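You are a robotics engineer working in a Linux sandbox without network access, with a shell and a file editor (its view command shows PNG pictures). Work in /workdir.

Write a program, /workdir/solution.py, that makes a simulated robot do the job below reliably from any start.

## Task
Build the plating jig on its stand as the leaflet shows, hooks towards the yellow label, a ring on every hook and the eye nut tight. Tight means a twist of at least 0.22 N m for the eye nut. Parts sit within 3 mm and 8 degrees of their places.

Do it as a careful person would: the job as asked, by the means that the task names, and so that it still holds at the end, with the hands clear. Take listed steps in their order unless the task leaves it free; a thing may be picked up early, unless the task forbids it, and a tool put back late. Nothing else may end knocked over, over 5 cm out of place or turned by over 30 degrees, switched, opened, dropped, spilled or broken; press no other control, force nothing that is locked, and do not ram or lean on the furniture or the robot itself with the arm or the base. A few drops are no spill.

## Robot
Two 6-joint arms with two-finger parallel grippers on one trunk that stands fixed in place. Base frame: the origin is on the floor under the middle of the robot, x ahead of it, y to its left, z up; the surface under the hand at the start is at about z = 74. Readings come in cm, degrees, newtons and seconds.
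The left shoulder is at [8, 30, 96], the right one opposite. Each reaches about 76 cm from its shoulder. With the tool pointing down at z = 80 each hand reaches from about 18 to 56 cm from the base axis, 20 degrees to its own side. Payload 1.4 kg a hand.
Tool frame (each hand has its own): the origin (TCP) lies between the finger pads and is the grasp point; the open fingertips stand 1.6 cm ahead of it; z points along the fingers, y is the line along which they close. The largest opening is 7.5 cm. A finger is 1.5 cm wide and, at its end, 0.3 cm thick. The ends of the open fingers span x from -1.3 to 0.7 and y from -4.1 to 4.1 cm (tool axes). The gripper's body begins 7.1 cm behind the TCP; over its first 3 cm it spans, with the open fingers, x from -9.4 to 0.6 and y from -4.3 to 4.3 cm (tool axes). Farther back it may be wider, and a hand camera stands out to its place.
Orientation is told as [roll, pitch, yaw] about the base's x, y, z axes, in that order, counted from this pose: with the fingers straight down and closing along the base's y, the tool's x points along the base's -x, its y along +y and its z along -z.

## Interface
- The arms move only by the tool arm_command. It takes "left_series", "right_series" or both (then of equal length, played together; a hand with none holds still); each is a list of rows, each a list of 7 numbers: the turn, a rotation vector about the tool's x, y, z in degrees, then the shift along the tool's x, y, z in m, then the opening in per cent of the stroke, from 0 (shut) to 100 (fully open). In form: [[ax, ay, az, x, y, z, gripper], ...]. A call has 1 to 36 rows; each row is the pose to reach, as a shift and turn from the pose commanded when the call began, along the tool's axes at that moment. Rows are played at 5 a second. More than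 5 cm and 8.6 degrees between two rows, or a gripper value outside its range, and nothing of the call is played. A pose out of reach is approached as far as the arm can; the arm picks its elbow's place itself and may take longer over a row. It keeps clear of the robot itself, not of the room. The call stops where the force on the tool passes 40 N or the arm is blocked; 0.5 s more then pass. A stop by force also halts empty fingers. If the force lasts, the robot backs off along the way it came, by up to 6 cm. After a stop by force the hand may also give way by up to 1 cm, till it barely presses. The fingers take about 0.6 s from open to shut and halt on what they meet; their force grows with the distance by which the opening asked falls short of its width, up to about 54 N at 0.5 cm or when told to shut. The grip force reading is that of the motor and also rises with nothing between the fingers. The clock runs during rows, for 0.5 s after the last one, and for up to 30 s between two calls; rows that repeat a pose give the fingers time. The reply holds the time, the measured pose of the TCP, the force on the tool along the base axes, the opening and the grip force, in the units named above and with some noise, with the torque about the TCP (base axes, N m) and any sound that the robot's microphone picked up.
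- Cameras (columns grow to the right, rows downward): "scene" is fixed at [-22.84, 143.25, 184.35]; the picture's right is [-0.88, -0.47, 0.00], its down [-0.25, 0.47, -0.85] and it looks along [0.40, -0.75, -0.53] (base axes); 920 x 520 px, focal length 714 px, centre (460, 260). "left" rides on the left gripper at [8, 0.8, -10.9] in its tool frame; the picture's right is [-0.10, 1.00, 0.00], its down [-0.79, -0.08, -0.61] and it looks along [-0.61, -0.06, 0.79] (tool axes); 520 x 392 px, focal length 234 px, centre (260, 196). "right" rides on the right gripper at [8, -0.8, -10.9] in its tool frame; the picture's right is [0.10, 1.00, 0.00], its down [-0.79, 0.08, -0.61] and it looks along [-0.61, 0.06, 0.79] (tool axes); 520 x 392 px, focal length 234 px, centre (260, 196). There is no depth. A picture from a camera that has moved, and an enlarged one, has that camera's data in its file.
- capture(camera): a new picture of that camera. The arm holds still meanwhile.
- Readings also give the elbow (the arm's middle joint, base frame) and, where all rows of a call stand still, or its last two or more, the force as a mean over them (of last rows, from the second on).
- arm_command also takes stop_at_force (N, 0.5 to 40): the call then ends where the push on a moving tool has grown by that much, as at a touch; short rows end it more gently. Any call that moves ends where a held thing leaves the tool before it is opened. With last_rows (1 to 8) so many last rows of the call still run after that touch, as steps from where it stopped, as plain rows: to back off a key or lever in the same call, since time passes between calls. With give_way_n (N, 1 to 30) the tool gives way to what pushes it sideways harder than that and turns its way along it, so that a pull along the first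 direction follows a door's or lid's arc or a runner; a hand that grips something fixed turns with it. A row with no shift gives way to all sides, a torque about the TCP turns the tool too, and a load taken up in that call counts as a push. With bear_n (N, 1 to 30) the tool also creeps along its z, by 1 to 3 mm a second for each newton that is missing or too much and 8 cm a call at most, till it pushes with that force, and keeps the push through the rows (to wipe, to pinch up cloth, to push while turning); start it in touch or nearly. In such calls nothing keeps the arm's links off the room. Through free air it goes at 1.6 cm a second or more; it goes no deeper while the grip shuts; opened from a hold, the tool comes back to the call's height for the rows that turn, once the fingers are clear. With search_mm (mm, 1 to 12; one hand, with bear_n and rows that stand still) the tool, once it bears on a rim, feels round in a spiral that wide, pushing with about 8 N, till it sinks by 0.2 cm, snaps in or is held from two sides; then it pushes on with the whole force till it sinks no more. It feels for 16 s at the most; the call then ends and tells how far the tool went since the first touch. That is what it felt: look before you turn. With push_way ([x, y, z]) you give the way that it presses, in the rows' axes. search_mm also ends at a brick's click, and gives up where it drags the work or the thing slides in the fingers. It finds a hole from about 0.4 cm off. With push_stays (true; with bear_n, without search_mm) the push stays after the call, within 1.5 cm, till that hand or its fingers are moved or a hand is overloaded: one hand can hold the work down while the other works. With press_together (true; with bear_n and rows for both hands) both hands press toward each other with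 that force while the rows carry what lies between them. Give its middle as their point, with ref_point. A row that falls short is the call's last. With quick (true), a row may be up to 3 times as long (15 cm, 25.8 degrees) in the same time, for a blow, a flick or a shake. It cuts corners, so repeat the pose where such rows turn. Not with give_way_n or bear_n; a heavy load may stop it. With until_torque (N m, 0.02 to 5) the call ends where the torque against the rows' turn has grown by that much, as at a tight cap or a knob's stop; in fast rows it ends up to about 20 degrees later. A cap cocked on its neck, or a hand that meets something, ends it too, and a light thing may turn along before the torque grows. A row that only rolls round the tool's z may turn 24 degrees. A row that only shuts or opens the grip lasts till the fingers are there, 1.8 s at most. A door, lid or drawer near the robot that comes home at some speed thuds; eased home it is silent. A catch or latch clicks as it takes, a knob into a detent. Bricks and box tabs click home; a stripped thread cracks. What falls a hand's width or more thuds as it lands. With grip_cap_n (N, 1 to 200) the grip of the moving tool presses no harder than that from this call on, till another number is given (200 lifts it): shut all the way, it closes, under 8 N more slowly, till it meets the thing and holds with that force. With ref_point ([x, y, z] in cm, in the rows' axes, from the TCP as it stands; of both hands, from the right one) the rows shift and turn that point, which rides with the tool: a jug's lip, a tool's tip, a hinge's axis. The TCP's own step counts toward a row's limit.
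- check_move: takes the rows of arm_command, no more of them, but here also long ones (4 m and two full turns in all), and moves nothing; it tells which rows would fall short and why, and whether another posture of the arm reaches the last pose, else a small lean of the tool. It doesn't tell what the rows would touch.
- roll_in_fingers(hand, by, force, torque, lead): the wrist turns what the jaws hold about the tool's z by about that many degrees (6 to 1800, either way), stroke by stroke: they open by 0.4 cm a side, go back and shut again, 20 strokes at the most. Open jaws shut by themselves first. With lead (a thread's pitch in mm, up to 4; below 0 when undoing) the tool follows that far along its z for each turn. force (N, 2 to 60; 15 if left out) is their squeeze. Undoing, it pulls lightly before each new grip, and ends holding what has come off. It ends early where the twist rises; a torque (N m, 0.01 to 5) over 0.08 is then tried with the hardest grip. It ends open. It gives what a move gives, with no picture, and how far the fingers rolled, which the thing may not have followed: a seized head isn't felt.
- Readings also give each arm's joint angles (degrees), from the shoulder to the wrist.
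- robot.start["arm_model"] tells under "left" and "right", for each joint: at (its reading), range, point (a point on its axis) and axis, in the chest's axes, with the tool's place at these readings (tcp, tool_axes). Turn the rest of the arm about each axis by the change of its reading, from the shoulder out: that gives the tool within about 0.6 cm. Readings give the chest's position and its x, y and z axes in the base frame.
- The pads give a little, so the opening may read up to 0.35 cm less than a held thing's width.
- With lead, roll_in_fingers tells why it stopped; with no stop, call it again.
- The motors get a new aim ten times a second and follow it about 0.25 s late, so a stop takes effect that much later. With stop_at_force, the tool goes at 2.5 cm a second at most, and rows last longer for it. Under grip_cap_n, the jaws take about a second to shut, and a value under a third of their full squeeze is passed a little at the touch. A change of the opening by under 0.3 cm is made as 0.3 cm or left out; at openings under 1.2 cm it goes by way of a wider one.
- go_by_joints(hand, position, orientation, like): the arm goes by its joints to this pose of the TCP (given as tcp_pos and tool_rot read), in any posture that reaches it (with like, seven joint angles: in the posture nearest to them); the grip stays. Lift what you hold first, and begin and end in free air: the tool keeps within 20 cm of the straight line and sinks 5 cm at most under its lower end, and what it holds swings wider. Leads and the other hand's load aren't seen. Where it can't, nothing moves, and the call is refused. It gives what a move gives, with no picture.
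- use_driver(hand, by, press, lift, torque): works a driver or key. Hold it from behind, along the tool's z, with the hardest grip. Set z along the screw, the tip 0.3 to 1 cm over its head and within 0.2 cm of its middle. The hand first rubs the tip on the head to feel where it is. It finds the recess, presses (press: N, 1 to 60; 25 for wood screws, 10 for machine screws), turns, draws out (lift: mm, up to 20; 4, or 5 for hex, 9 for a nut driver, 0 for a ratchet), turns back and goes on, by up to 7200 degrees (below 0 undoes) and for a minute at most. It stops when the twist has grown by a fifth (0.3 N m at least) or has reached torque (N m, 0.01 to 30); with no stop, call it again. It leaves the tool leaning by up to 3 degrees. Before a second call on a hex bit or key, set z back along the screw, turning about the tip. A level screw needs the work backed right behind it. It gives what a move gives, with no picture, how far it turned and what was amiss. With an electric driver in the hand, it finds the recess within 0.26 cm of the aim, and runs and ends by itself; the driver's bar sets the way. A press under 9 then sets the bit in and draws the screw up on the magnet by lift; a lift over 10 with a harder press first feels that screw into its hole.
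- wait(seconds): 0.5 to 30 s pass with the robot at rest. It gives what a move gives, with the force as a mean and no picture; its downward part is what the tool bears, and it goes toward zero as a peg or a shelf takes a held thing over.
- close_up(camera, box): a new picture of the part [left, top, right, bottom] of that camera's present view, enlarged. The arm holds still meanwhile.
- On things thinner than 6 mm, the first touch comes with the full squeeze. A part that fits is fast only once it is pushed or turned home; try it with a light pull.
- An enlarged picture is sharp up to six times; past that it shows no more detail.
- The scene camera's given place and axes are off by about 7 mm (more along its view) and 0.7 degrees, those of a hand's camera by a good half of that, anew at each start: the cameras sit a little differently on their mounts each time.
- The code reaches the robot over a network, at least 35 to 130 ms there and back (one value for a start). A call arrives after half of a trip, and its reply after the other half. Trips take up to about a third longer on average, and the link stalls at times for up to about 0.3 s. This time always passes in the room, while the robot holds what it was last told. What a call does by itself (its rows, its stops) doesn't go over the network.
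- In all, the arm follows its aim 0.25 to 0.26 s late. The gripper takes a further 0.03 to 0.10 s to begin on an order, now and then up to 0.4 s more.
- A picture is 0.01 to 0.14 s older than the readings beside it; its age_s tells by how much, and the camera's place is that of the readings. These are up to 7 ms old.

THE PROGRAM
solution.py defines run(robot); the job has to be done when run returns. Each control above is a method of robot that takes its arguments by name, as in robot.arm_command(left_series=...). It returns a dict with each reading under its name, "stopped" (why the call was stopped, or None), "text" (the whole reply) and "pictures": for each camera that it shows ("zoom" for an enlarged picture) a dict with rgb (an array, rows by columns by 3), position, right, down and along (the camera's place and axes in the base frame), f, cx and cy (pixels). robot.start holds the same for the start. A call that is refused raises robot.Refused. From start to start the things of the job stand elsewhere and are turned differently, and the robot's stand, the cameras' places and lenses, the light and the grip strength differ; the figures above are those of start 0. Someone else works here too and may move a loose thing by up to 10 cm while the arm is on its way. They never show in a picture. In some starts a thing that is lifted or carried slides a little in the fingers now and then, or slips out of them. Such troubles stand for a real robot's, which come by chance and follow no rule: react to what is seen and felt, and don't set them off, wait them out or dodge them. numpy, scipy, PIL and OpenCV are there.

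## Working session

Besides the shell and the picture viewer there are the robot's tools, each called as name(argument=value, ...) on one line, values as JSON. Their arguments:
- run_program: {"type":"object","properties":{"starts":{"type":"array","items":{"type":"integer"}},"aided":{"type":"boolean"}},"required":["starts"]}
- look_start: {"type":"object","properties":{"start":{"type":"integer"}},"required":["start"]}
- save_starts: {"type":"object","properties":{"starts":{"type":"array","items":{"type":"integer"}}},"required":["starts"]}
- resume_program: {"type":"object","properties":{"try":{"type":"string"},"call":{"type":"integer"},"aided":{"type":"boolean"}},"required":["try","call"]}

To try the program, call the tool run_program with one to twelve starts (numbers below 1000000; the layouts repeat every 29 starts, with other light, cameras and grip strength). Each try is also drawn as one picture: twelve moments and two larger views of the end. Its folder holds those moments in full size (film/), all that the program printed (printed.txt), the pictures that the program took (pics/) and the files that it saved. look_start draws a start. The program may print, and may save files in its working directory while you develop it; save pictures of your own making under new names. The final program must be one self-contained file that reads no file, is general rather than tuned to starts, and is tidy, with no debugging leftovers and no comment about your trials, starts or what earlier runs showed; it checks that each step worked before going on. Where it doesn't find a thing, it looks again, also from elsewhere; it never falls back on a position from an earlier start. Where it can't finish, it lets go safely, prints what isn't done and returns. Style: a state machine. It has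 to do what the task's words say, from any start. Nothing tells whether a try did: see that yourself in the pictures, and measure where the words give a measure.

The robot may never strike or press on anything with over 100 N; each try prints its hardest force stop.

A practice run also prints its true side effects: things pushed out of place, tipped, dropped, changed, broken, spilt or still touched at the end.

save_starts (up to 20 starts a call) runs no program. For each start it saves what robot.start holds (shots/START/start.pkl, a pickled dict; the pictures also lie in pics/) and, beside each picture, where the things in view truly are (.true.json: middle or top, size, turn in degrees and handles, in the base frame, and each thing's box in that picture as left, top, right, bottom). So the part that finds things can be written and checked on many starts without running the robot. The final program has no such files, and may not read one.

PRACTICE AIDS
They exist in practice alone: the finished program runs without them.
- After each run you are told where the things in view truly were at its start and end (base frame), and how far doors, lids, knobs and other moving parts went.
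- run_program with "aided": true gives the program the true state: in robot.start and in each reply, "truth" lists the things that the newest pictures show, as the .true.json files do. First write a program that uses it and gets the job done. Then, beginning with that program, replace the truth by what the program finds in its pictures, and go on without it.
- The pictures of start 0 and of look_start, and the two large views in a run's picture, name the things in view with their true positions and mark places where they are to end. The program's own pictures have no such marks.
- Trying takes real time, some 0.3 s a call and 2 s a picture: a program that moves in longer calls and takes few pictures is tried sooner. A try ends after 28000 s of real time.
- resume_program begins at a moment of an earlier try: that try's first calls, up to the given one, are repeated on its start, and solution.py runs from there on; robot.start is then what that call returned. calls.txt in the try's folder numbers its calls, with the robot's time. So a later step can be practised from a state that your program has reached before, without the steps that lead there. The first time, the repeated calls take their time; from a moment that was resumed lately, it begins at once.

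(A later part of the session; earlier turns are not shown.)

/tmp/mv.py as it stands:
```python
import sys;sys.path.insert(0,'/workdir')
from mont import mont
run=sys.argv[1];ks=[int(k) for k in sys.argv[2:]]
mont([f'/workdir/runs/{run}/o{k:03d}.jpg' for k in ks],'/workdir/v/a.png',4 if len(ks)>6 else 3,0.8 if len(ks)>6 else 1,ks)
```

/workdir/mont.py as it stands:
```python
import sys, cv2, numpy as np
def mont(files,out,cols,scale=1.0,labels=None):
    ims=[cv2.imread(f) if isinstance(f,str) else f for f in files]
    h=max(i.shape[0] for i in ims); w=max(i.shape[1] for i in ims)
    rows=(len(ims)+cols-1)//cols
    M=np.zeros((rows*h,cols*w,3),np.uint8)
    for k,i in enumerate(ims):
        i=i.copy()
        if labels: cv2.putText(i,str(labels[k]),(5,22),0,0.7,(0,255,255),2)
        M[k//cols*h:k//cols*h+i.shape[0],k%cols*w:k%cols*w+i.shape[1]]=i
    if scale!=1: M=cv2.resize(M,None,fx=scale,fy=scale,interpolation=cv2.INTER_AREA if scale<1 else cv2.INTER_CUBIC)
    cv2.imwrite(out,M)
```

View /workdir/v/a.png

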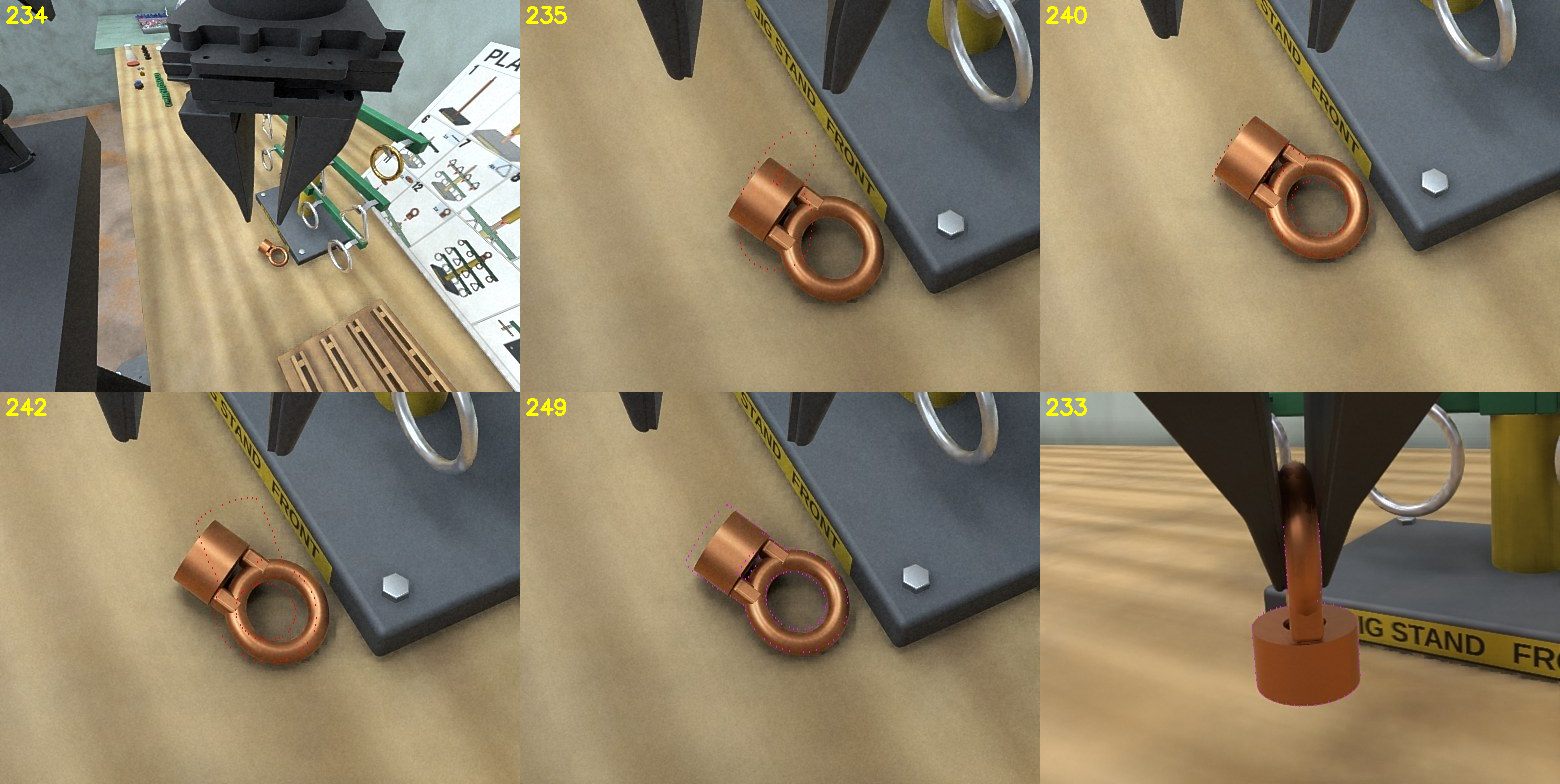

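```bash
cd /workdir; grep -n "" runs/027_start160/log.txt | awk -F'[][]' '{split($2,a,"s"); if (a[1]+0>=472 && a[1]+0<=600) print}' | grep -v "== \(recover\|choose\|reach\|grasp\|release\|bring\)" | cut -c1-170 | sed 's/  */ /g' | head -70;  grep -n "" runs/027_start160/log.txt | awk -F'[][]' '{split($2,a,"s"); if (a[1]+0>=1185 && a[1]+0<=1315) print}' | grep -v "== \(recover\|choose\|reach\|grasp\|release\|bring\)" | cut -c1-170 | sed 's/  */ /g' | head -70
```

```text
432:[473s c268] mv l 9 at [44.68 24.22 90.4 ] miss [-0.03 0.08 -0.18] 0.2 F [3.7, -0.3, -0.6] w 4.1 0.1
433:[473s c268] == check cpu 56
434:[473s c269] p116 l f523 stand ok q0.87 n30 s1 [ 0.15 -0.05 -0.04 0.05 -0.03 -0.12]
435:[473s c269] p116 l f523 tube ok q1.00 n116 s2 [-0.08 0.02 0.26 -0.01 0.25 -0.61]
437:[473s c269] plan left bar [24.06 45.87 74. ] z [ 0.01 0.26 -0.97] cost 0.00 w 2.8 to [48.66 50.25 74. ]
439:[482s c270] mv l 17 at [24.04 44.63 79.78] miss [-0.02 -0.23 -0.09] 0.6 F [0.5, -0.1, 1.3] w 4.79 0.0
440:[482s c271] p117 l f364 bar ok q0.75 n237 s4 [-0.9 0.89 -0.04 -0.2 0.11 0.29]
441:[482s c271] !! reach: the bar is not as it was seen
444:[482s c271] plan left bar [23.22 46.74 74. ] z [ 0.57 -0.02 -0.82] cost 1.00 w 0.56 to [11.88 42.8 74. ]
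446:[488s c272] mv l 23 at [18.29 58.85 78.86] miss [ 0.01 -0.11 -0.12] 0.2 F [-0.1, 0.1, 1.6] w 2.59 0.1
447:[488s c273] p118 l f420 bar ok q0.56 n300 s0 [-0.18 0. -0.04 0.05 0.18 0.08]
449:[490s c274] mv l 5 at [19.52 58.81 76.89] miss [-0.07 -0.03 -0.04] 0.2 F [-0.8, 0.4, 2.0] w 2.59 0.0
450:[490s c275] p119 l f414 bar ok q0.55 n296 s1 [ 0.02 0.06 -0.04 0.32 0.1 0.05]
451:[493s c276] mv l 6 at [20.33 58.7 75.78] miss [-0.16 -0.15 0.07] 0.5 F [-1.5, -0.2, 3.5] w 2.59 0.0
452:[495s c277] mv l 9 at [20.35 58.75 75.74] miss [-0.15 -0.1 0.03] 0.3 F [-1.8, -0.6, 5.2] w 2.59 0.0
453:[497s c278] grip (0, 4) 0.0 43.0
454:[497s c278] !! grasp: the bar is not between the fingers
456:[498s c279] grip (2.56, 3) 2.56 0.1
457:[501s c280] mv l 8 at [18.23 59.06 78.9 ] miss [-0.09 0.22 -0.01] 0.4 F [1.2, -0.5, -2.1] w 2.59 0.1
459:[501s c280] plan left bar [23.12 46.75 74. ] z [ 0.57 -0.02 -0.82] cost 1.00 w 0.56 to [11.8 42.77 74. ]
461:[502s c281] mv l 1 at [18.24 58.96 79.01] miss [0.02 0.05 0.02] 0.4 F [1.3, 2.9, -2.4] w 2.59 0.0
462:[502s c282] p120 l f422 bar ok q0.57 n304 s0 [-0.03 0.03 0.04 0.03 -0.01 0.15]
464:[504s c283] mv l 5 at [19.62 58.87 76.86] miss [-0.01 0. -0.09] 0.3 F [-0.2, 0.6, 1.7] w 2.59 0.0
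465:[504s c284] p121 l f414 bar ok q0.56 n295 s1 [-0.01 0.02 -0.06 0.32 0.1 0.11]
466:[507s c285] mv l 6 at [20.23 58.63 75.76] miss [-0.26 -0.21 0.18] 0.9 F [-2.5, 0.4, 7.3] w 2.59 0.0
467:[509s c286] mv l 9 at [20.4 58.61 75.74] miss [-0.09 -0.22 0.15] 0.8 F [-2.8, -0.9, 5.5] w 2.59 0.0
468:[512s c287] mv l 9 at [20.45 58.76 75.7 ] miss [-0.05 -0.08 0.11] 0.5 F [-2.1, -0.3, 8.1] w 2.59 0.1
469:[514s c288] grip (0, 4) 0.0 43.6
470:[514s c288] !! grasp: the bar is not between the fingers
472:[515s c289] grip (2.56, 3) 2.59 0.1
473:[518s c290] mv l 11 at [18.27 59.07 78.95] miss [ 0.01 0.12 -0.08] 0.6 F [0.2, 0.8, -3.0] w 2.59 0.0
475:[518s c290] plan left bar [23.12 46.74 74. ] z [ 0.76 -0.03 -0.64] cost 1.00 w 0.56 to [20.26 43.95 74. ]
477:[520s c291] mv l 5 at [16.95 59.52 78.39] miss [-0.07 0.57 0.27] 0.5 F [1.1, -0.1, 1.9] w 2.59 0.0
478:[522s c293] mv l 2 at [17.01 58.92 78.08] miss [-0.01 -0.04 -0.04] 0.3 F [-0.7, 1.9, -0.7] w 2.59 0.0
479:[522s c294] p122 l f420 bar ok q0.55 n270 s2 [-0.02 -0.04 0.04 -0.21 0.35 -1.47]
481:[525s c295] mv l 6 at [19.11 58.8 76.4 ] miss [ 0.04 -0.11 -0.12] 0.1 F [-0.7, 0.4, 1.8] w 2.59 0.1
482:[525s c296] p123 l f413 bar NO q0.40 n245 s9 [-0.35 0.01 -0.05 0.85 0.17 3.47]
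483:[527s c297] mv l 6 at [19.91 58.56 75.56] miss [-0.3 -0.3 0.26] 1.1 F [-4.7, -2.3, 8.1] w 2.59 0.0
484:[530s c298] mv l 9 at [19.93 58.63 75.56] miss [-0.29 -0.23 0.25] 1.3 F [-4.7, -1.5, 8.7] w 2.59 0.0
485:[532s c299] STOPPED stopped in row 8 (left hand): the force on the tool passed its limit at 40 N (the readings are from after the stop); the commanded pose is now the
486:[532s c299] mv l 9 at [19.91 59.06 75.6 ] miss [-0.3 0.2 0.3] 0.5 F [0.5, -1.0, 0.9] w 2.59 0.1
487:[533s c300] grip (0, 4) 0.0 42.8
488:[533s c300] !! grasp: the bar is not between the fingers
490:[535s c301] grip (2.56, 3) 2.59 0.1
491:[538s c303] mv l 10 at [17.31 59.04 77.99] miss [ 0.29 0.1 -0.1 ] 0.5 F [0.8, -0.5, -1.9] w 2.59 0.1
493:[538s c303] plan left bar [23.13 46.72 74. ] z [ 0.76 -0.03 -0.64] cost 1.00 w 0.56 to [20.27 43.93 74. ]
495:[540s c304] mv l 2 at [17.32 59.32 78.24] miss [0.16 0.33 0.12] 0.8 F [1.2, -0.1, -2.0] w 2.59 0.1
496:[540s c305] p124 l f429 bar ok q0.53 n273 s3 [-0.01 0.01 0.05 -0.42 0.41 -0.96]
498:[542s c306] mv l 6 at [19.09 58.69 76.37] miss [ 0.09 -0.21 -0.15] 0.3 F [-1.4, 0.3, 1.8] w 2.59 0.0
499:[542s c307] p125 l f409 bar NO q0.52 n241 s17 [-0.05 -0.02 -0.11 1.27 3.91 5.72]
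500:[545s c308] mv l 7 at [19.8 58.36 75.61] miss [-0.35 -0.5 0.31] 1.9 F [-6.2, -2.6, 9.7] w 2.59 0.2
501:[548s c309] mv l 9 at [19.93 58.65 75.57] miss [-0.22 -0.21 0.27] 1.1 F [-7.6, -1.3, 10.7] w 2.59 0.0
502:[550s c310] mv l 9 at [20.06 58.64 75.56] miss [-0.09 -0.22 0.26] 0.8 F [-8.2, -1.5, 11.6] w 2.59 0.0
503:[552s c311] grip (0, 4) 0.0 43.0
504:[552s c311] !! grasp: the bar is not between the fingers
506:[553s c312] grip (2.56, 3) 2.59 0.0
507:[556s c313] mv l 12 at [17.52 59.47 77.99] miss [ 0.19 0.15 -0.28] 0.8 F [1.0, 0.4, -2.7] w 2.59 0.1
509:[556s c313] plan left bar [23.15 46.75 74. ] z [ 0.01 0.26 -0.97] cost 0.50 w 1.04 to [21.74 43. 74. ]
511:[562s c314] mv l 22 at [23.14 55.06 79.67] miss [-0.32 -0.02 -0.12] 0.5 F [-0.2, 0.2, 1.4] w 2.99 0.1
512:[562s c315] p126 l f234 bar ok q0.95 n80 s1 [-0.09 0.19 -0.16 -0.03 -0.05 0.73]
514:[564s c316] mv l 5 at [23.26 55.64 77.26] miss [-0.03 -0.26 -0.09] 0.6 F [0.3, -1.4, 1.3] w 2.99 0.1
515:[564s c317] p127 l f234 bar ok q0.69 n125 s6 [ 0.23 -0.1 -0.11 0.02 -0.17 -0.27]
516:[567s c318] mv l 5 at [23.5 56.2 75.72] miss [0.07 0.01 0.06] 0.2 F [-1.7, -3.4, 1.9] w 2.99 0.0
517:[568s c319] grip (0, 4) 1.04 55.8
518:[568s c319] == pull cpu 65
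519:[571s c320] mv l 9 at [22.1 52.44 75.83] miss [-0.01 0.09 0.12] 0.5 F [0.7, 3.4, -3.4] w 1.04 55.8
521:[572s c321] grip (2.34, 3) 2.34 0.1
522:[575s c322] mv l 9 at [22.05 51.37 79.61] miss [-0.02 -0.03 -0.07] 0.2 F [-1.9, 0.5, -2.9] w 2.34 0.0
523:[575s c322] == check cpu 65
524:[575s c323] p128 l f234 bar ok q0.95 n79 s0 [ 0.05 -0.12 -0.09 0.03 -0.1 -0.29]
1035:[1191s c630] mv l 29 at [16.99 55.05 78.84] miss [ 0.03 -0.17 -0.14] 0.4 F [0.4, -0.6, 2.3] w 2.52 0.1
1036:[1191s c631] p239 l f416 bar ok q0.56 n301 s1 [-0.12 0.04 -0.04 0.21 0.01 -0.08]
1038:[1193s c632] mv l 6 at [18.3 55.06 76.83] miss [-0.08 -0.13 -0.09] 0.4 F [-1.3, -0.2, 1.8] w 2.52 0.1
1039:[1193s c633] p240 l f412 bar ok q0.51 n295 s1 [-0.06 0.08 -0.02 0.26 0.04 0.09]
1040:[1196s c634] mv l 6 at [19.06 54.93 75.82] miss [-0.2 -0.23 0.13] 0.9 F [-3.2, -0.2, 6.6] w 2.52 0.0
1041:[1198s c635] mv l 9 at [19.11 54.96 75.79] miss [-0.15 -0.18 0.08] 0.6 F [-2.3, -0.6, 5.8] w 2.52 0.2
1042:[1201s c636] mv l 9 at [19.12 54.98 75.79] miss [-0.15 -0.17 0.08] 0.4 F [-2.5, -0.9, 5.3] w 2.52 0.2
1043:[1202s c637] grip (0, 4) 0.0 41.5
1044:[1202s c637] !! grasp: the bar is not between the fingers
1046:[1204s c638] grip (2.56, 3) 2.59 0.0
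1047:[1207s c639] mv l 11 at [17.14 55.3 78.8 ] miss [ 0.1 0.23 -0.11] 0.7 F [0.5, 0.2, -1.3] w 2.59 0.1
1049:[1207s c639] plan left bar [21.68 43.01 73.99] z [ 0.57 -0.03 -0.82] cost 1.00 w 0.56 to [14.91 41.24 73.99]
1051:[1208s c640] mv l 1 at [16.95 55.08 78.75] miss [-0.02 -0.18 -0.24] 0.1 F [0.3, 1.3, -1.8] w 2.59 0.1
1052:[1208s c641] p241 l f416 bar ok q0.57 n294 s1 [ 0.04 0.13 -0.01 0.28 0.06 0.24]
1054:[1210s c642] mv l 5 at [18.39 55.33 76.84] miss [-0.07 0.04 -0.1 ] 0.3 F [-2.7, 0.2, 2.6] w 2.59 0.0
1055:[1210s c643] p242 l f416 bar ok q0.53 n298 s1 [-0.04 -0.03 -0.05 0.28 0.06 0.48]
1056:[1213s c644] mv l 6 at [19.09 55.1 75.79] miss [-0.21 -0.11 0.22] 0.5 F [-1.5, -0.1, 8.1] w 2.59 0.0
1057:[1215s c645] mv l 9 at [19.2 55.1 75.82] miss [-0.1 -0.1 0.24] 0.6 F [-2.3, -0.5, 7.0] w 2.59 0.1
1058:[1218s c646] mv l 9 at [19.18 54.99 75.77] miss [-0.12 -0.22 0.18] 0.7 F [-3.4, -1.7, 9.9] w 2.59 0.0
1059:[1219s c647] STOPPED stopped in row 1 (left hand): the force on the tool passed its limit at 40 N (the readings are from after the stop); the commanded pose is now t
1060:[1219s c647] grip (0, 4) 0.0 0.1
1061:[1219s c647] !! grasp: the bar is not between the fingers
1063:[1220s c648] grip (2.56, 3) 2.59 0.0
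1064:[1224s c650] mv l 9 at [17.04 55.22 78.52] miss [ 0.1 0.18 -0.21] 0.5 F [1.7, -1.8, -2.0] w 2.59 0.1
1066:[1224s c650] == rethink cpu 128
1068:[1224s c650] plan left bar [21.69 43.06 73.99] z [ 0.57 -0.03 -0.82] cost 1.00 w 0.56 to [14.92 41.28 73.99]
1070:[1225s c651] mv l 2 at [17.08 55.56 78.92] miss [ 0.06 0.24 -0.06] 0.3 F [1.0, -0.4, -2.4] w 2.59 0.0
1071:[1225s c652] p243 l f426 bar ok q0.58 n303 s1 [ 0.15 0. 0.06 0.23 -0.03 0.8 ]
1073:[1228s c653] mv l 6 at [18.49 55.11 76.82] miss [-0.01 -0.11 -0.13] 0.4 F [-1.1, 0.8, 2.2] w 2.59 0.1
1074:[1228s c654] p244 l f411 bar ok q0.54 n299 s2 [-0.16 -0.01 -0.07 0.22 0.07 0.17]
1075:[1230s c655] mv l 7 at [19. 54.96 75.81] miss [-0.29 -0.2 0.36] 1.0 F [-6.2, -0.8, 13.7] w 2.59 0.1
1076:[1233s c656] mv l 9 at [19.18 54.97 75.78] miss [-0.12 -0.2 0.32] 0.7 F [-3.2, -0.8, 8.6] w 2.59 0.2
1077:[1235s c657] STOPPED stopped in row 8 (left hand): the force on the tool passed its limit at 40 N (the readings are from after the stop); the commanded pose is now t
1078:[1235s c657] mv l 9 at [19.31 55.26 75.82] miss [0.01 0.09 0.36] 0.3 F [-1.1, -0.4, 3.9] w 2.59 0.2
1079:[1237s c658] grip (0, 4) 0.0 43.6
1080:[1237s c658] !! grasp: the bar is not between the fingers
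1082:[1238s c659] grip (2.56, 3) 2.59 0.0
1083:[1242s c661] mv l 10 at [17.09 55.58 78.61] miss [ 0.04 0.04 -0.29] 0.1 F [1.8, -0.3, -3.0] w 2.59 0.2
1085:[1242s c661] plan left bar [21.75 43.04 73.99] z [ 0.57 -0.03 -0.82] cost 1.00 w 0.56 to [14.97 41.27 73.99]
1087:[1243s c662] mv l 2 at [16.94 55.07 78.61] miss [-0.08 -0.21 -0.37] 0.4 F [0.4, 3.0, -1.9] w 2.59 0.0
1088:[1243s c663] p245 l f415 bar ok q0.57 n294 s0 [-0.03 0.02 0.04 0.16 0. 0. ]
1090:[1245s c664] mv l 5 at [18.52 55.02 76.72] miss [ 0.01 -0.2 -0.22] 0.5 F [-1.5, 0.0, 1.1] w 2.59 0.1
1091:[1245s c665] p246 l f409 bar ok q0.53 n300 s1 [ 0.01 0.03 -0.07 0.33 0.08 0.65]
1092:[1248s c666] mv l 7 at [19.03 55.02 75.79] miss [-0.32 -0.16 0.33] 1.0 F [-5.6, 0.5, 13.6] w 2.59 0.1
1093:[1250s c667] mv l 9 at [19.11 55.11 75.77] miss [-0.24 -0.07 0.3 ] 0.7 F [-3.6, 0.1, 9.5] w 2.59 0.1
1094:[1253s c668] mv l 9 at [19.16 55. 75.75] miss [-0.19 -0.18 0.28] 0.7 F [-4.7, -1.3, 11.1] w 2.59 0.1
1095:[1255s c669] grip (0, 4) 0.0 43.0
1096:[1255s c669] !! grasp: the bar is not between the fingers
1098:[1256s c670] grip (2.56, 3) 2.59 0.2
1099:[1259s c671] mv l 11 at [17.07 55.14 78.45] miss [ 0.15 0.1 -0.19] 0.6 F [2.0, 0.0, -3.6] w 2.59 0.2
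1101:[1259s c671] plan left bar [21.74 43.04 73.99] z [ 0.76 -0.04 -0.64] cost 1.00 w 0.56 to [18.66 40.49 73.99]
1103:[1261s c672] mv l 5 at [15.83 55.34 77.95] miss [-0.05 -0.02 -0.16] 0.3 F [1.7, -2.4, 0.8] w 2.59 0.1
1104:[1261s c673] p247 l f420 bar ok q0.54 n266 s3 [-0.08 -0.12 0.06 -0.58 0.21 -0.96]
1106:[1263s c674] mv l 6 at [17.7 55.13 76.45] miss [ 0.05 -0.02 -0.05] 0.3 F [-1.9, 0.4, 1.3] w 2.59 0.0
1107:[1263s c675] p248 l f413 bar ok q0.52 n293 s8 [-0.14 -0.01 -0.04 0.94 0.19 2.92]
1108:[1266s c676] mv l 8 at [18.64 54.88 75.63] miss [-0.11 -0.19 0.32] 1.0 F [-5.6, -0.6, 11.0] w 2.59 0.1
1109:[1269s c677] mv l 9 at [18.53 54.75 75.63] miss [-0.22 -0.32 0.33] 1.4 F [-8.2, -0.5, 11.5] w 2.59 0.1
1110:[1272s c678] mv l 9 at [18.5 54.83 75.65] miss [-0.25 -0.23 0.34] 1.2 F [-8.6, -1.2, 13.1] w 2.59 0.1
1111:[1273s c679] grip (0, 4) 0.0 43.2
1112:[1273s c679] !! grasp: the bar is not between the fingers
1114:[1274s c680] grip (2.56, 3) 2.59 0.1
1115:[1278s c681] mv l 13 at [15.98 55.6 77.91] miss [ 0.14 0.23 -0.09] 0.7 F [-0.5, -0.3, -2.3] w 2.59 0.1
1117:[1278s c681] plan left bar [21.72 42.94 73.99] z [ 0.76 -0.03 -0.64] cost 1.00 w 0.56 to [18.63 40.4 73.99]
1119:[1279s c682] mv l 2 at [15.94 54.68 78.08] miss [ 0.24 -0.5 -0.05] 1.1 F [-0.2, 2.0, -1.9] w 2.59 0.1
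1120:[1279s c683] p249 l f409 bar ok q0.54 n276 s1 [-0.04 0.12 0.03 -0.08 0.18 -1.55]
1122:[1282s c684] mv l 6 at [17.89 55.21 76.5 ] miss [ 0.1 -0.03 -0.02] 0.4 F [-0.4, -0.9, 1.0] w 2.59 0.0
1123:[1282s c685] p250 l f414 bar NO q0.49 n293 s7 [-0.01 -0.09 -0.04 0.81 0.09 3.37]
1124:[1284s c686] mv l 8 at [18.76 55.16 75.62] miss [-0.18 -0.01 0.31] 0.8 F [-5.2, -1.2, 9.7] w 2.59 0.0
1125:[1287s c687] mv l 9 at [18.62 55.04 75.64] miss [-0.32 -0.13 0.33] 1.3 F [-8.2, -1.7, 12.6] w 2.59 0.0
1126:[1290s c688] mv l 9 at [18.74 55.03 75.62] miss [-0.2 -0.14 0.31] 1.1 F [-8.1, -1.2, 12.1] w 2.59 0.1
```

```bash
cd /workdir; grep -n "" runs/027_start163/log.txt | awk -F'[][]' '{split($2,a,"s"); if (a[1]+0>=650 && a[1]+0<=905) print}' | grep -v "== \(recover\|choose\|reach\|grasp\|release\|bring\)\|f234" | cut -c1-170 | sed 's/  */ /g' | head -170
```

```text
608:[651s c351] mv r 18 at [ 37.65 2.98 104.1 ] miss [0. 0.16 0.1 ] 0.1 F [-3.0, -3.4, -2.6] w 1.73 0.1
609:[651s c352] p147 r f595 stand ok q0.85 n91 s2 [ 0.06 -0.34 -0.23 -0.31 0.04 0.21]
610:[651s c352] p147 r f595 bar ok q0.91 n216 s1 [-0.09 -0.01 0.05 -0.46 0.5 -0.84]
611:[651s c353] p148 r f1078 bar ok q0.82 n192 s0 [-0.04 -0.02 0.02 -0.02 0.14 -0.1 ]
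612:[651s c353] p148 r f1078 triangle ring ok q0.71 n119 s3 [-0.06 0.07 0.35 -3.09 1.21 0.58]
613:[651s c354] p149 l f407 stand ok q0.89 n97 s4 [-0.17 0.33 0.16 0.13 0.47 -0.13]
614:[651s c354] p149 l f407 bar ok q0.81 n276 s6 [ 0.05 -0.05 0.11 -0.09 -0.43 0.52]
615:[651s c355] p150 l f440 bar ok q0.87 n266 s1 [ 0.02 -0.03 0. -0.04 0.01 0.02]
616:[651s c355] p150 l f440 triangle ring ok q0.82 n34 s1 [-0.04 -0.07 0.04 -0.69 0.44 -0.53]
617:[655s c356] mv l 7 at [50.64 14.8 92.07] miss [0.03 0.05 0.02] 0.3 F [-5.2, 0.7, -2.4] w 0.31 51.5
618:[658s c357] mv l 13 at [52.75 14.62 91.46] miss [0.14 0.03 0.09] 0.5 F [-5.0, -0.5, -1.1] w 0.31 50.9
619:[658s c358] p151 r f1041 bar ok q0.77 n239 s1 [0.01 0.01 0.1 0.16 0.24 0.01]
620:[658s c358] p151 r f1041 triangle ring ok q0.68 n99 s1 [ 0.12 0.09 0.08 0.5 -0.72 0.76]
621:[658s c359] p152 l f488 bar ok q0.72 n199 s1 [ 0.02 0.01 -0.13 -0.05 0.06 -0.08]
622:[658s c359] p152 l f488 triangle ring ok q0.91 n32 s3 [-0.08 -0.24 0.15 -3.68 -2.71 -2.9 ]
623:[658s c359] == seat cpu 75
624:[662s c360] mv l 9 at [52.65 14.6 89.9 ] miss [0.01 0.11 0.14] 0.2 F [-5.0, 1.8, -1.2] w 0.31 51.2
626:[664s c361] grip (1.71, 3) 1.73 0.0
627:[666s c362] mv l 7 at [52.33 16.8 93.26] miss [0.11 0.03 0.08] 0.3 F [-0.1, -0.8, -2.4] w 1.73 0.1
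628:[666s c362] == check_ring cpu 75
629:[666s c363] p153 r f1159 bar ok q0.80 n261 s0 [-0.06 -0.02 0.03 0.01 0.01 0.05]
630:[666s c363] p153 r f1159 triangle ring ok q0.66 n146 s1 [ 0.25 0.03 0.04 -1.86 1.89 0.73]
631:[666s c364] p154 l f660 bar ok q0.84 n277 s1 [ 0.03 0.01 0.03 -0.01 -0.51 0.07]
632:[666s c364] p154 l f660 triangle ring ok q0.79 n117 s4 [ 0.19 -0.01 -0.05 2.85 -2.49 3.16]
634:[666s c364] plan right triangle ring [ 54.26 -21.62 76.67] z [ 0. 0.64 -0.77] cost 0.33 w 0.41 to [52.45 4.51 87.82]
636:[671s c365] mv r 17 at [ 54.19 -26.3 81. ] miss [-0.11 -0.1 -0.09] 0.6 F [-7.9, 2.2, 0.3] w 2.45 0.1
637:[671s c366] p155 r f683 rack ok q0.80 n832 s2 [-0.2 0.1 0.02 0.2 0.48 0.1 ]
638:[671s c366] p155 r f683 triangle ring ok q0.79 n101 s6 [-0.01 0.04 -0.02 0.7 2.24 1.85]
640:[674s c367] mv r 5 at [ 54.38 -24.69 79.3 ] miss [-0. -0.1 0.06] 0.3 F [-8.1, 0.4, 0.1] w 2.45 0.0
641:[674s c368] p156 r f626 rack ok q0.78 n858 s1 [-0.1 0.02 0.03 0.02 0.28 0.04]
642:[674s c368] p156 r f626 triangle ring ok q0.78 n99 s10 [-0.13 0.25 -0.04 0.61 1.1 2.91]
643:[676s c369] mv r 6 at [ 54.41 -23.62 78.14] miss [ 0.06 -0.07 0.07] 0.2 F [-7.1, 1.4, 0.7] w 2.45 0.0
644:[678s c370] grip (0, 4) 0.34 50.7
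645:[678s c370] == lift cpu 76
646:[680s c371] mv r 6 at [ 54.39 -23.5 81.31] miss [0.02 0.02 0.18] 0.2 F [-0.5, -0.6, -2.1] w 0.34 51.0
647:[680s c372] p157 r f779 triangle ring ok q0.76 n55 s2 [-0.14 0.14 0.15 2.97 1.76 3.63]
649:[685s c373] mv l 21 at [ 18.92 37.76 104.45] miss [-0.07 0.11 -0.02] 0.5 F [-0.3, 0.3, 2.2] w 1.73 0.2
650:[690s c374] mv r 17 at [49.42 2.7 92.05] miss [0.29 0.11 0.04] 0.9 F [-3.8, -2.3, -0.7] w 0.34 51.3
651:[690s c374] == hang cpu 77
652:[693s c375] mv l 14 at [ 36.69 15.68 103.47] miss [ 0.09 -0.03 0.06] 0.2 F [-2.4, 1.0, -1.7] w 1.73 0.0
653:[693s c376] p158 l f604 stand ok q0.93 n119 s1 [-0.16 -0.13 -0.12 0.04 0.21 -0.07]
654:[693s c376] p158 l f604 bar ok q0.92 n181 s2 [ 0.15 -0.13 -0.23 -0.26 0.04 -0.19]
655:[693s c377] p159 l f1085 bar ok q0.82 n179 s1 [ 0.06 -0.04 -0.05 0.06 0.34 0.05]
656:[693s c377] p159 l f1085 triangle ring ok q0.83 n105 s18 [ 1.19 -0.53 -1.83 -18.35 -46.01 -14.55]
657:[693s c378] p160 r f407 stand ok q0.90 n61 s1 [-0.12 -0.12 -0.02 -0.07 0.08 0.13]
658:[693s c378] p160 r f407 bar ok q0.79 n253 s3 [-0. 0.01 0.1 0.06 -0.39 -0.1 ]
659:[693s c379] p161 r f445 bar ok q0.88 n243 s0 [ 0.01 -0.01 -0. 0.05 -0.05 -0.02]
660:[693s c379] p161 r f445 triangle ring NO q0.20 n45 s2 [-0.91 0.43 0.29 -3.73 3.06 5.48]
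661:[693s c380] p162 l f607 stand ok q0.83 n86 s3 [ 0.83 -0.08 0.63 -0.4 -0.81 -0.42]
662:[693s c380] p162 l f607 bar ok q0.92 n191 s1 [ 0.04 -0.02 -0. -0.11 0.05 0.3 ]
663:[693s c381] p163 l f1159 bar ok q0.76 n187 s4 [ 0.09 -0.05 -0.02 0.02 0.37 0.2 ]
664:[693s c381] p163 l f1159 triangle ring ok q0.72 n112 s20 [-0.71 0.68 -0.48 1. -0.24 -1.81]
665:[693s c382] p164 r f408 stand ok q0.91 n66 s1 [-0.03 -0.06 0.03 -0.02 0.01 0.04]
666:[693s c382] p164 r f408 bar ok q0.78 n254 s2 [ 0.03 0.11 -0.03 0.08 -0.24 0. ]
667:[693s c383] p165 r f508 bar ok q0.87 n304 s0 [ 0. 0.02 -0.01 0.04 -0.05 0.01]
668:[693s c383] p165 r f508 triangle ring NO q0.23 n64 s6 [-0.54 0.95 0.32 4.41 -0.23 6.92]
669:[693s c384] p166 l f604 stand ok q0.85 n88 s18 [ 0.52 -0.2 0.2 -0.27 -0.59 -0.17]
670:[693s c384] p166 l f604 bar ok q0.92 n190 s2 [ 0.11 -0.04 -0.02 -0.01 0.06 0.07]
671:[693s c385] p167 l f1168 bar ok q0.76 n189 s1 [ 0.17 -0.07 -0.1 0.02 0.23 0.12]
672:[693s c385] p167 l f1168 triangle ring ok q0.87 n114 s1 [-0.11 -0.4 0.03 -1.83 -0.22 -2.74]
673:[693s c386] p168 r f408 stand ok q0.88 n65 s1 [-0.02 -0.03 0.02 -0.01 0.03 0.09]
674:[693s c386] p168 r f408 bar ok q0.78 n247 s1 [ 0.03 0.11 -0.04 0.06 -0.16 -0.01]
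675:[693s c387] p169 r f548 bar ok q0.84 n327 s1 [-0. 0.03 -0.02 0.02 -0.05 0. ]
676:[693s c387] p169 r f548 triangle ring NO q0.35 n95 s14 [ -0.45 0.05 0.11 -9.83 7.46 -19.56]
677:[693s c387] !! hang: a pose is out of reach
679:[693s c387] !! backing out: a pose is out of reach
680:[699s c388] grip (0,) 0.34 50.9
682:[699s c388] == offer cpu 81
683:[703s c389] mv l 14 at [ 19.08 37.6 104.51] miss [ 0.09 -0.05 -0. ] 0.2 F [1.5, -0.6, 1.1] w 1.73 0.1
684:[707s c390] mv r 13 at [36.36 5.57 99.6 ] miss [-0. -0.02 -0.01] 0.3 F [3.2, 2.8, 0.2] w 0.34 51.0
685:[707s c391] p170 r f893 triangle ring NO q0.26 n132 s16 [-0.94 1.99 -0.39 -7.16 4.85 42.78]
686:[707s c391] plan left triangle ring [39.71 7.69 97.92] z [ 0.62 -0.58 -0.53] cost 0.90 w 0.41 to [52.41 4.41 87.79]
688:[711s c392] mv l 13 at [ 36.66 12.19 100.3 ] miss [-0.05 0.01 -0.04] 0.3 F [-0.5, 1.0, 1.6] w 2.41 0.0
689:[711s c393] p171 l f811 triangle ring ok q0.77 n124 s8 [ 0.69 -0.89 -1.39 -7.49 30.42 -23.48]
690:[711s c393] !! reach: the triangle ring is not as it was seen
692:[713s c394] grip (0,) 0.34 51.3
694:[719s c395] mv r 26 at [49.55 0.57 94.05] miss [ 0.05 -0.16 0.05] 0.6 F [-7.0, -0.4, -0.5] w 0.34 50.5
695:[719s c395] == hang cpu 83
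696:[719s c396] p172 l f517 stand ok q0.72 n100 s1 [ 0.17 -0.08 0.58 0.23 -0.44 -0.12]
697:[719s c396] p172 l f517 bar ok q0.88 n128 s2 [ 0.28 -0.01 -0.26 0.26 -0.28 0.85]
698:[719s c397] p173 l f1053 bar ok q0.79 n212 s1 [-0.1 0.04 0.04 -0.2 0.67 -0.53]
699:[719s c397] p173 l f1053 triangle ring NO q0.59 n153 s17 [ 0.33 -1.46 3.03 29.62 -4.22 -10.29]
700:[719s c398] p174 r f440 stand ok q0.95 n82 s7 [ 0.33 0.43 0.08 0.03 -0.89 0.06]
701:[719s c398] p174 r f440 bar ok q0.74 n163 s7 [-0.14 -0.27 -0.22 0.09 0.48 -0.27]
702:[719s c399] p175 r f440 bar ok q0.79 n172 s1 [-0.12 -0.17 -0.02 0.06 0.85 0.3 ]
703:[719s c399] p175 r f440 triangle ring NO q0.25 n51 s9 [-0.23 -0.53 1.07 -3.91 -1.25 3.33]
704:[719s c399] !! hang: the triangle ring does not show before its hook
706:[722s c400] grip (0,) 0.34 51.1
708:[723s c401] mv r 2 at [49.48 0.62 93.66] miss [-0.09 -0.02 -0.06] 0.2 F [0.5, -0.3, 0.8] w 0.34 50.7
709:[723s c401] == hang cpu 85
710:[723s c402] p176 l f520 stand ok q0.79 n104 s2 [-0.24 0.06 0.19 0.1 0.17 -0.08]
711:[723s c402] p176 l f520 bar ok q0.88 n123 s1 [ 0.21 -0.02 -0.15 0.03 -0.56 0.16]
712:[723s c403] p177 l f1047 bar ok q0.78 n199 s1 [-0.05 0.03 0.03 -0.17 -0.38 -0.47]
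713:[723s c403] p177 l f1047 triangle ring NO q0.33 n174 s9 [-0.3 -0.58 -1.35 3.01 1.61 -0.38]
714:[723s c404] p178 r f440 stand ok q0.90 n77 s1 [ 0.14 0.18 0.02 -0.05 -0.25 -0.13]
715:[723s c404] p178 r f440 bar ok q0.75 n171 s1 [-0.02 -0.22 -0.01 0.12 1.22 -0.33]
716:[723s c405] p179 r f423 bar ok q0.77 n166 s0 [-0.02 -0.06 -0.02 0.01 0.06 0.02]
717:[723s c405] p179 r f423 triangle ring NO q0.28 n53 s10 [-0.2 -0.46 1.2 2.78 -0.94 2.13]
718:[723s c405] !! hang: the triangle ring does not show before its hook
720:[726s c406] grip (0,) 0.34 51.2
722:[726s c406] == offer cpu 86
723:[730s c407] mv l 13 at [ 19.05 37.67 104.46] miss [ 0.06 0.01 -0.02] 0.2 F [1.2, -1.0, -2.0] w 2.41 0.0
724:[733s c408] mv r 12 at [ 35.2 -0.73 102.86] miss [ 0.11 -0.18 -0.03] 0.1 F [4.3, 0.0, 1.3] w 0.34 51.4
725:[737s c409] mv l 17 at [ 26.21 15.26 103.4 ] miss [ 0.14 -0.14 0.09] 0.2 F [1.0, 2.5, 2.2] w 2.41 0.0
726:[737s c410] p180 l f1168 triangle ring NO q0.55 n141 s18 [-1.16 -1.2 3.08 28.17 -4.3 3.86]
727:[737s c411] p181 r f810 triangle ring NO q0.26 n95 s18 [ -0.56 -1.56 -2.73 -59.9 9.02 16.24]
728:[737s c411] plan left triangle ring [36.43 2.46 99.3 ] z [ 0.32 -0.92 -0.22] cost 0.25 w 0.41 to [52.3 4.43 87.73]
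730:[741s c412] mv l 9 at [ 35.52 8.39 100.14] miss [ 0.08 -0.08 -0.08] 0.3 F [0.3, 0.4, 2.7] w 2.41 0.0
731:[741s c413] p182 l f972 triangle ring NO q0.40 n163 s14 [-0.42 1.12 1.88 -7.21 1.32 2.94]
732:[741s c413] !! reach: the triangle ring does not show before the hand
734:[742s c414] grip (0,) 0.34 51.2
736:[742s c414] == offer cpu 88
737:[748s c415] mv l 22 at [ 19.06 37.66 104.44] miss [ 0.07 0. -0.04] 0.2 F [0.3, -1.2, -2.4] w 2.41 0.1
738:[752s c416] mv r 16 at [36.98 -1.97 91.81] miss [ 0.01 -0.01 0.15] 0.2 F [0.7, 1.2, 1.6] w 0.34 51.1
739:[757s c417] mv l 21 at [37.4 15.98 92.73] miss [-0.03 0.01 -0.03] 0.4 F [-0.7, 1.1, 2.4] w 2.41 0.1
740:[757s c418] p183 l f1168 triangle ring NO q0.35 n121 s19 [-0.62 -2.5 -3.13 -3.49 7.74 -2.01]
741:[757s c419] p184 r f810 triangle ring NO q0.00 n0 s0 [ -0.04 -3.12 -4.63 -58.67 37.94 -12.46]
742:[757s c419] plan left triangle ring [40.54 0.56 89.62] z [ 0.35 -0.86 -0.38] cost 0.58 w 0.41 to [52.3 4.43 87.73]
744:[761s c420] mv l 11 at [40.41 6.45 91.53] miss [0.14 0.07 0.11] 0.1 F [0.5, 1.6, 2.2] w 2.41 0.1
745:[761s c421] p185 l f914 triangle ring NO q0.36 n50 s12 [-2.42 -1.27 0.2 -6.7 -0.29 2.74]
746:[761s c421] !! reach: the triangle ring does not show before the hand
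748:[762s c422] grip (0,) 0.34 51.5
750:[762s c422] == offer cpu 90
751:[768s c423] mv l 25 at [ 19.02 37.64 104.47] miss [ 0.03 -0.02 -0.01] 0.1 F [0.1, -1.3, -2.0] w 2.41 0.0
752:[772s c424] mv r 12 at [35.88 -7.48 89.19] miss [ 0.07 -0.07 -0.13] 0.2 F [1.8, 1.8, -3.5] w 0.34 51.1
753:[772s c425] p186 r f810 triangle ring NO q0.21 n154 s2 [ 0.31 -0.1 -0.54 -17.64 1.01 -11.9 ]
754:[772s c425] plan left triangle ring [39.07 -4.27 87.33] z [ 0.1 -0.8 -0.59] cost 0.25 w 0.41 to [52.3 4.43 87.73]
756:[776s c426] mv l 17 at [37.87 0.59 90.99] miss [ 0.47 -0.07 0.37] 0.9 F [-1.5, 0.1, 1.3] w 2.41 0.0
757:[778s c428] mv l 2 at [37.3 0.8 90.54] miss [-0.1 0.13 -0.08] 0.2 F [1.3, -1.3, 0.2] w 2.41 0.0
758:[778s c429] p187 l f818 triangle ring NO q0.43 n148 s9 [ 0.26 -1.89 -0.79 -28.27 5.93 -20.87]
759:[778s c429] !! reach: the triangle ring does not show before the hand
761:[780s c430] grip (0,) 0.34 51.0
763:[780s c430] == put_aside cpu 91
765:[786s c431] mv l 17 at [ 18.91 37.65 104.41] miss [-0.08 -0.01 -0.07] 0.3 F [1.1, 0.2, 2.1] w 2.41 0.1
766:[796s c433] mv r 39 at [40.49 1.53 79.72] miss [-0.04 0.03 0. ] 0.3 F [-1.3, -8.0, 0.9] w 0.34 50.6
767:[796s c433] == set_down cpu 93
768:[796s c434] p188 r f810 triangle ring ok q0.81 n135 s20 [ 0.54 0.11 0.88 -21. 14.33 -8.51]
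769:[808s c436] mv r 52 at [39.2 0.8 78. ] miss [-0.02 0.26 1.75] 2.3 F [-0.1, 4.4, 4.5] w 0.34 50.8
771:[810s c437] >> right hand out of reach, approached as far as the arm can: row 1 (row 1: the arm can't take that pose from this posture; short by 0.0 cm and 4.0 degr
772:[810s c437] grip (1.71, 3) 1.73 0.0
773:[814s c439] mv r 15 at [35.55 2.09 79.33] miss [0.04 0.09 0.32] 0.1 F [1.9, -1.2, -2.1] w 1.73 0.1
774:[814s c439] == check cpu 94
775:[814s c440] p189 r f1006 triangle ring NO q0.20 n95 s9 [-0.22 -2.06 0.03 -0.22 0.03 8.42]
776:[818s c441] mv r 11 at [36.73 -0.61 82.65] miss [-0.04 -0.1 -0.04] 0.3 F [2.5, 3.0, -1.3] w 1.73 0.0
777:[818s c442] p190 r f1168 triangle ring NO q0.28 n218 s17 [-0.91 1.63 -0.01 -0.05 -0. 26.38]
778:[820s c443] mv r 7 at [30.47 -5.48 90.72] miss [-0.14 -0.01 -0.1 ] 0.2 F [2.1, 3.1, 0.1] w 1.73 0.1
779:[820s c444] p191 r f1168 triangle ring NO q0.21 n167 s6 [-0.6 1.07 0.08 0.03 -0.03 15.16]
780:[820s c445] p192 r f1159 triangle ring NO q0.18 n165 s6 [-0.6 0.99 -0.08 -0. 0.12 15.89]
781:[820s c445] !! check: the triangle ring does not show where it was put
784:[820s c445] == search cpu 95
785:[824s c446] mv r 8 at [34.97 -5.65 93.73] miss [ 0.07 0.01 -0.03] 0.3 F [-4.3, -1.9, -1.0] w 1.73 0.1
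793:[824s c449] p195 r f1159 triangle ring ok q0.74 n168 s1 [ 0.07 0.09 -0.33 -0.12 0.14 -0.58]
795:[824s c449] == give_up cpu 97
797:[824s c449] == review cpu 97
798:[829s c450] mv l 13 at [40.18 28.83 98.95] miss [ 0.12 -0. 0.07] 0.2 F [-3.8, 0.0, -1.1] w 2.41 0.1
799:[829s c451] p196 l f1090 bar ok q0.88 n195 s2 [ 0.17 -0.09 -0.05 -0.22 -1.07 -0.29]
800:[829s c451] p196 l f1090 triangle ring ok q0.78 n161 s2 [ 0.53 -0.14 -0.06 2.12 -3.39 -2.46]
801:[832s c452] mv r 9 at [44.34 9.04 98.91] miss [0.03 0.14 0.09] 0.3 F [-5.3, -5.3, -1.5] w 1.73 0.1
802:[832s c453] p197 r f1029 bar ok q0.88 n219 s1 [-0.14 0.02 0.14 0.17 -0.2 0.12]
803:[832s c453] p197 r f1029 triangle ring ok q0.92 n121 s4 [-0.03 0.21 -0.03 -0.38 -0.27 -1.89]
805:[832s c453] == review cpu 97
806:[837s c454] mv r 21 at [ 18.91 -38.42 104.74] miss [-0.03 -0.01 -0.14] 0.4 F [0.3, 0.3, 2.3] w 1.73 0.1
807:[839s c455] mv l 5 at [41.92 24.24 98.41] miss [-0.06 0.12 -0.09] 0.1 F [-3.7, 0.0, -1.2] w 2.41 0.1
808:[839s c456] p198 l f1078 bar ok q0.84 n299 s0 [ 0.02 0.02 -0.02 0.01 0.01 0.14]
809:[839s c456] p198 l f1078 triangle ring ok q0.76 n144 s2 [ 0.4 -0.21 -0.03 -0.45 -1.38 3.02]
811:[839s c456] == review cpu 98
813:[839s c456] == review cpu 98
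814:[842s c457] mv l 7 at [42.03 9.94 97.4 ] miss [0.09 0.05 0. ] 0.3 F [-0.1, 0.6, 1.6] w 2.41 0.1
815:[842s c458] p199 l f1104 bar ok q0.81 n218 s0 [-0.01 -0.06 0.04 0.1 0.04 -0.03]
816:[842s c458] p199 l f1104 triangle ring ok q0.81 n149 s2 [ 0.06 -0.06 0.13 -1.55 1.34 0.56]
```

```bash
cd /workdir; python /tmp/mv.py 027_start160 117 118 119 123 126 127; cp v/a.png v/b.png; python /tmp/mv.py 027_start163 157 159 161 163 167 169 170 171 173 175 180 181
```

```text
(no output)
```

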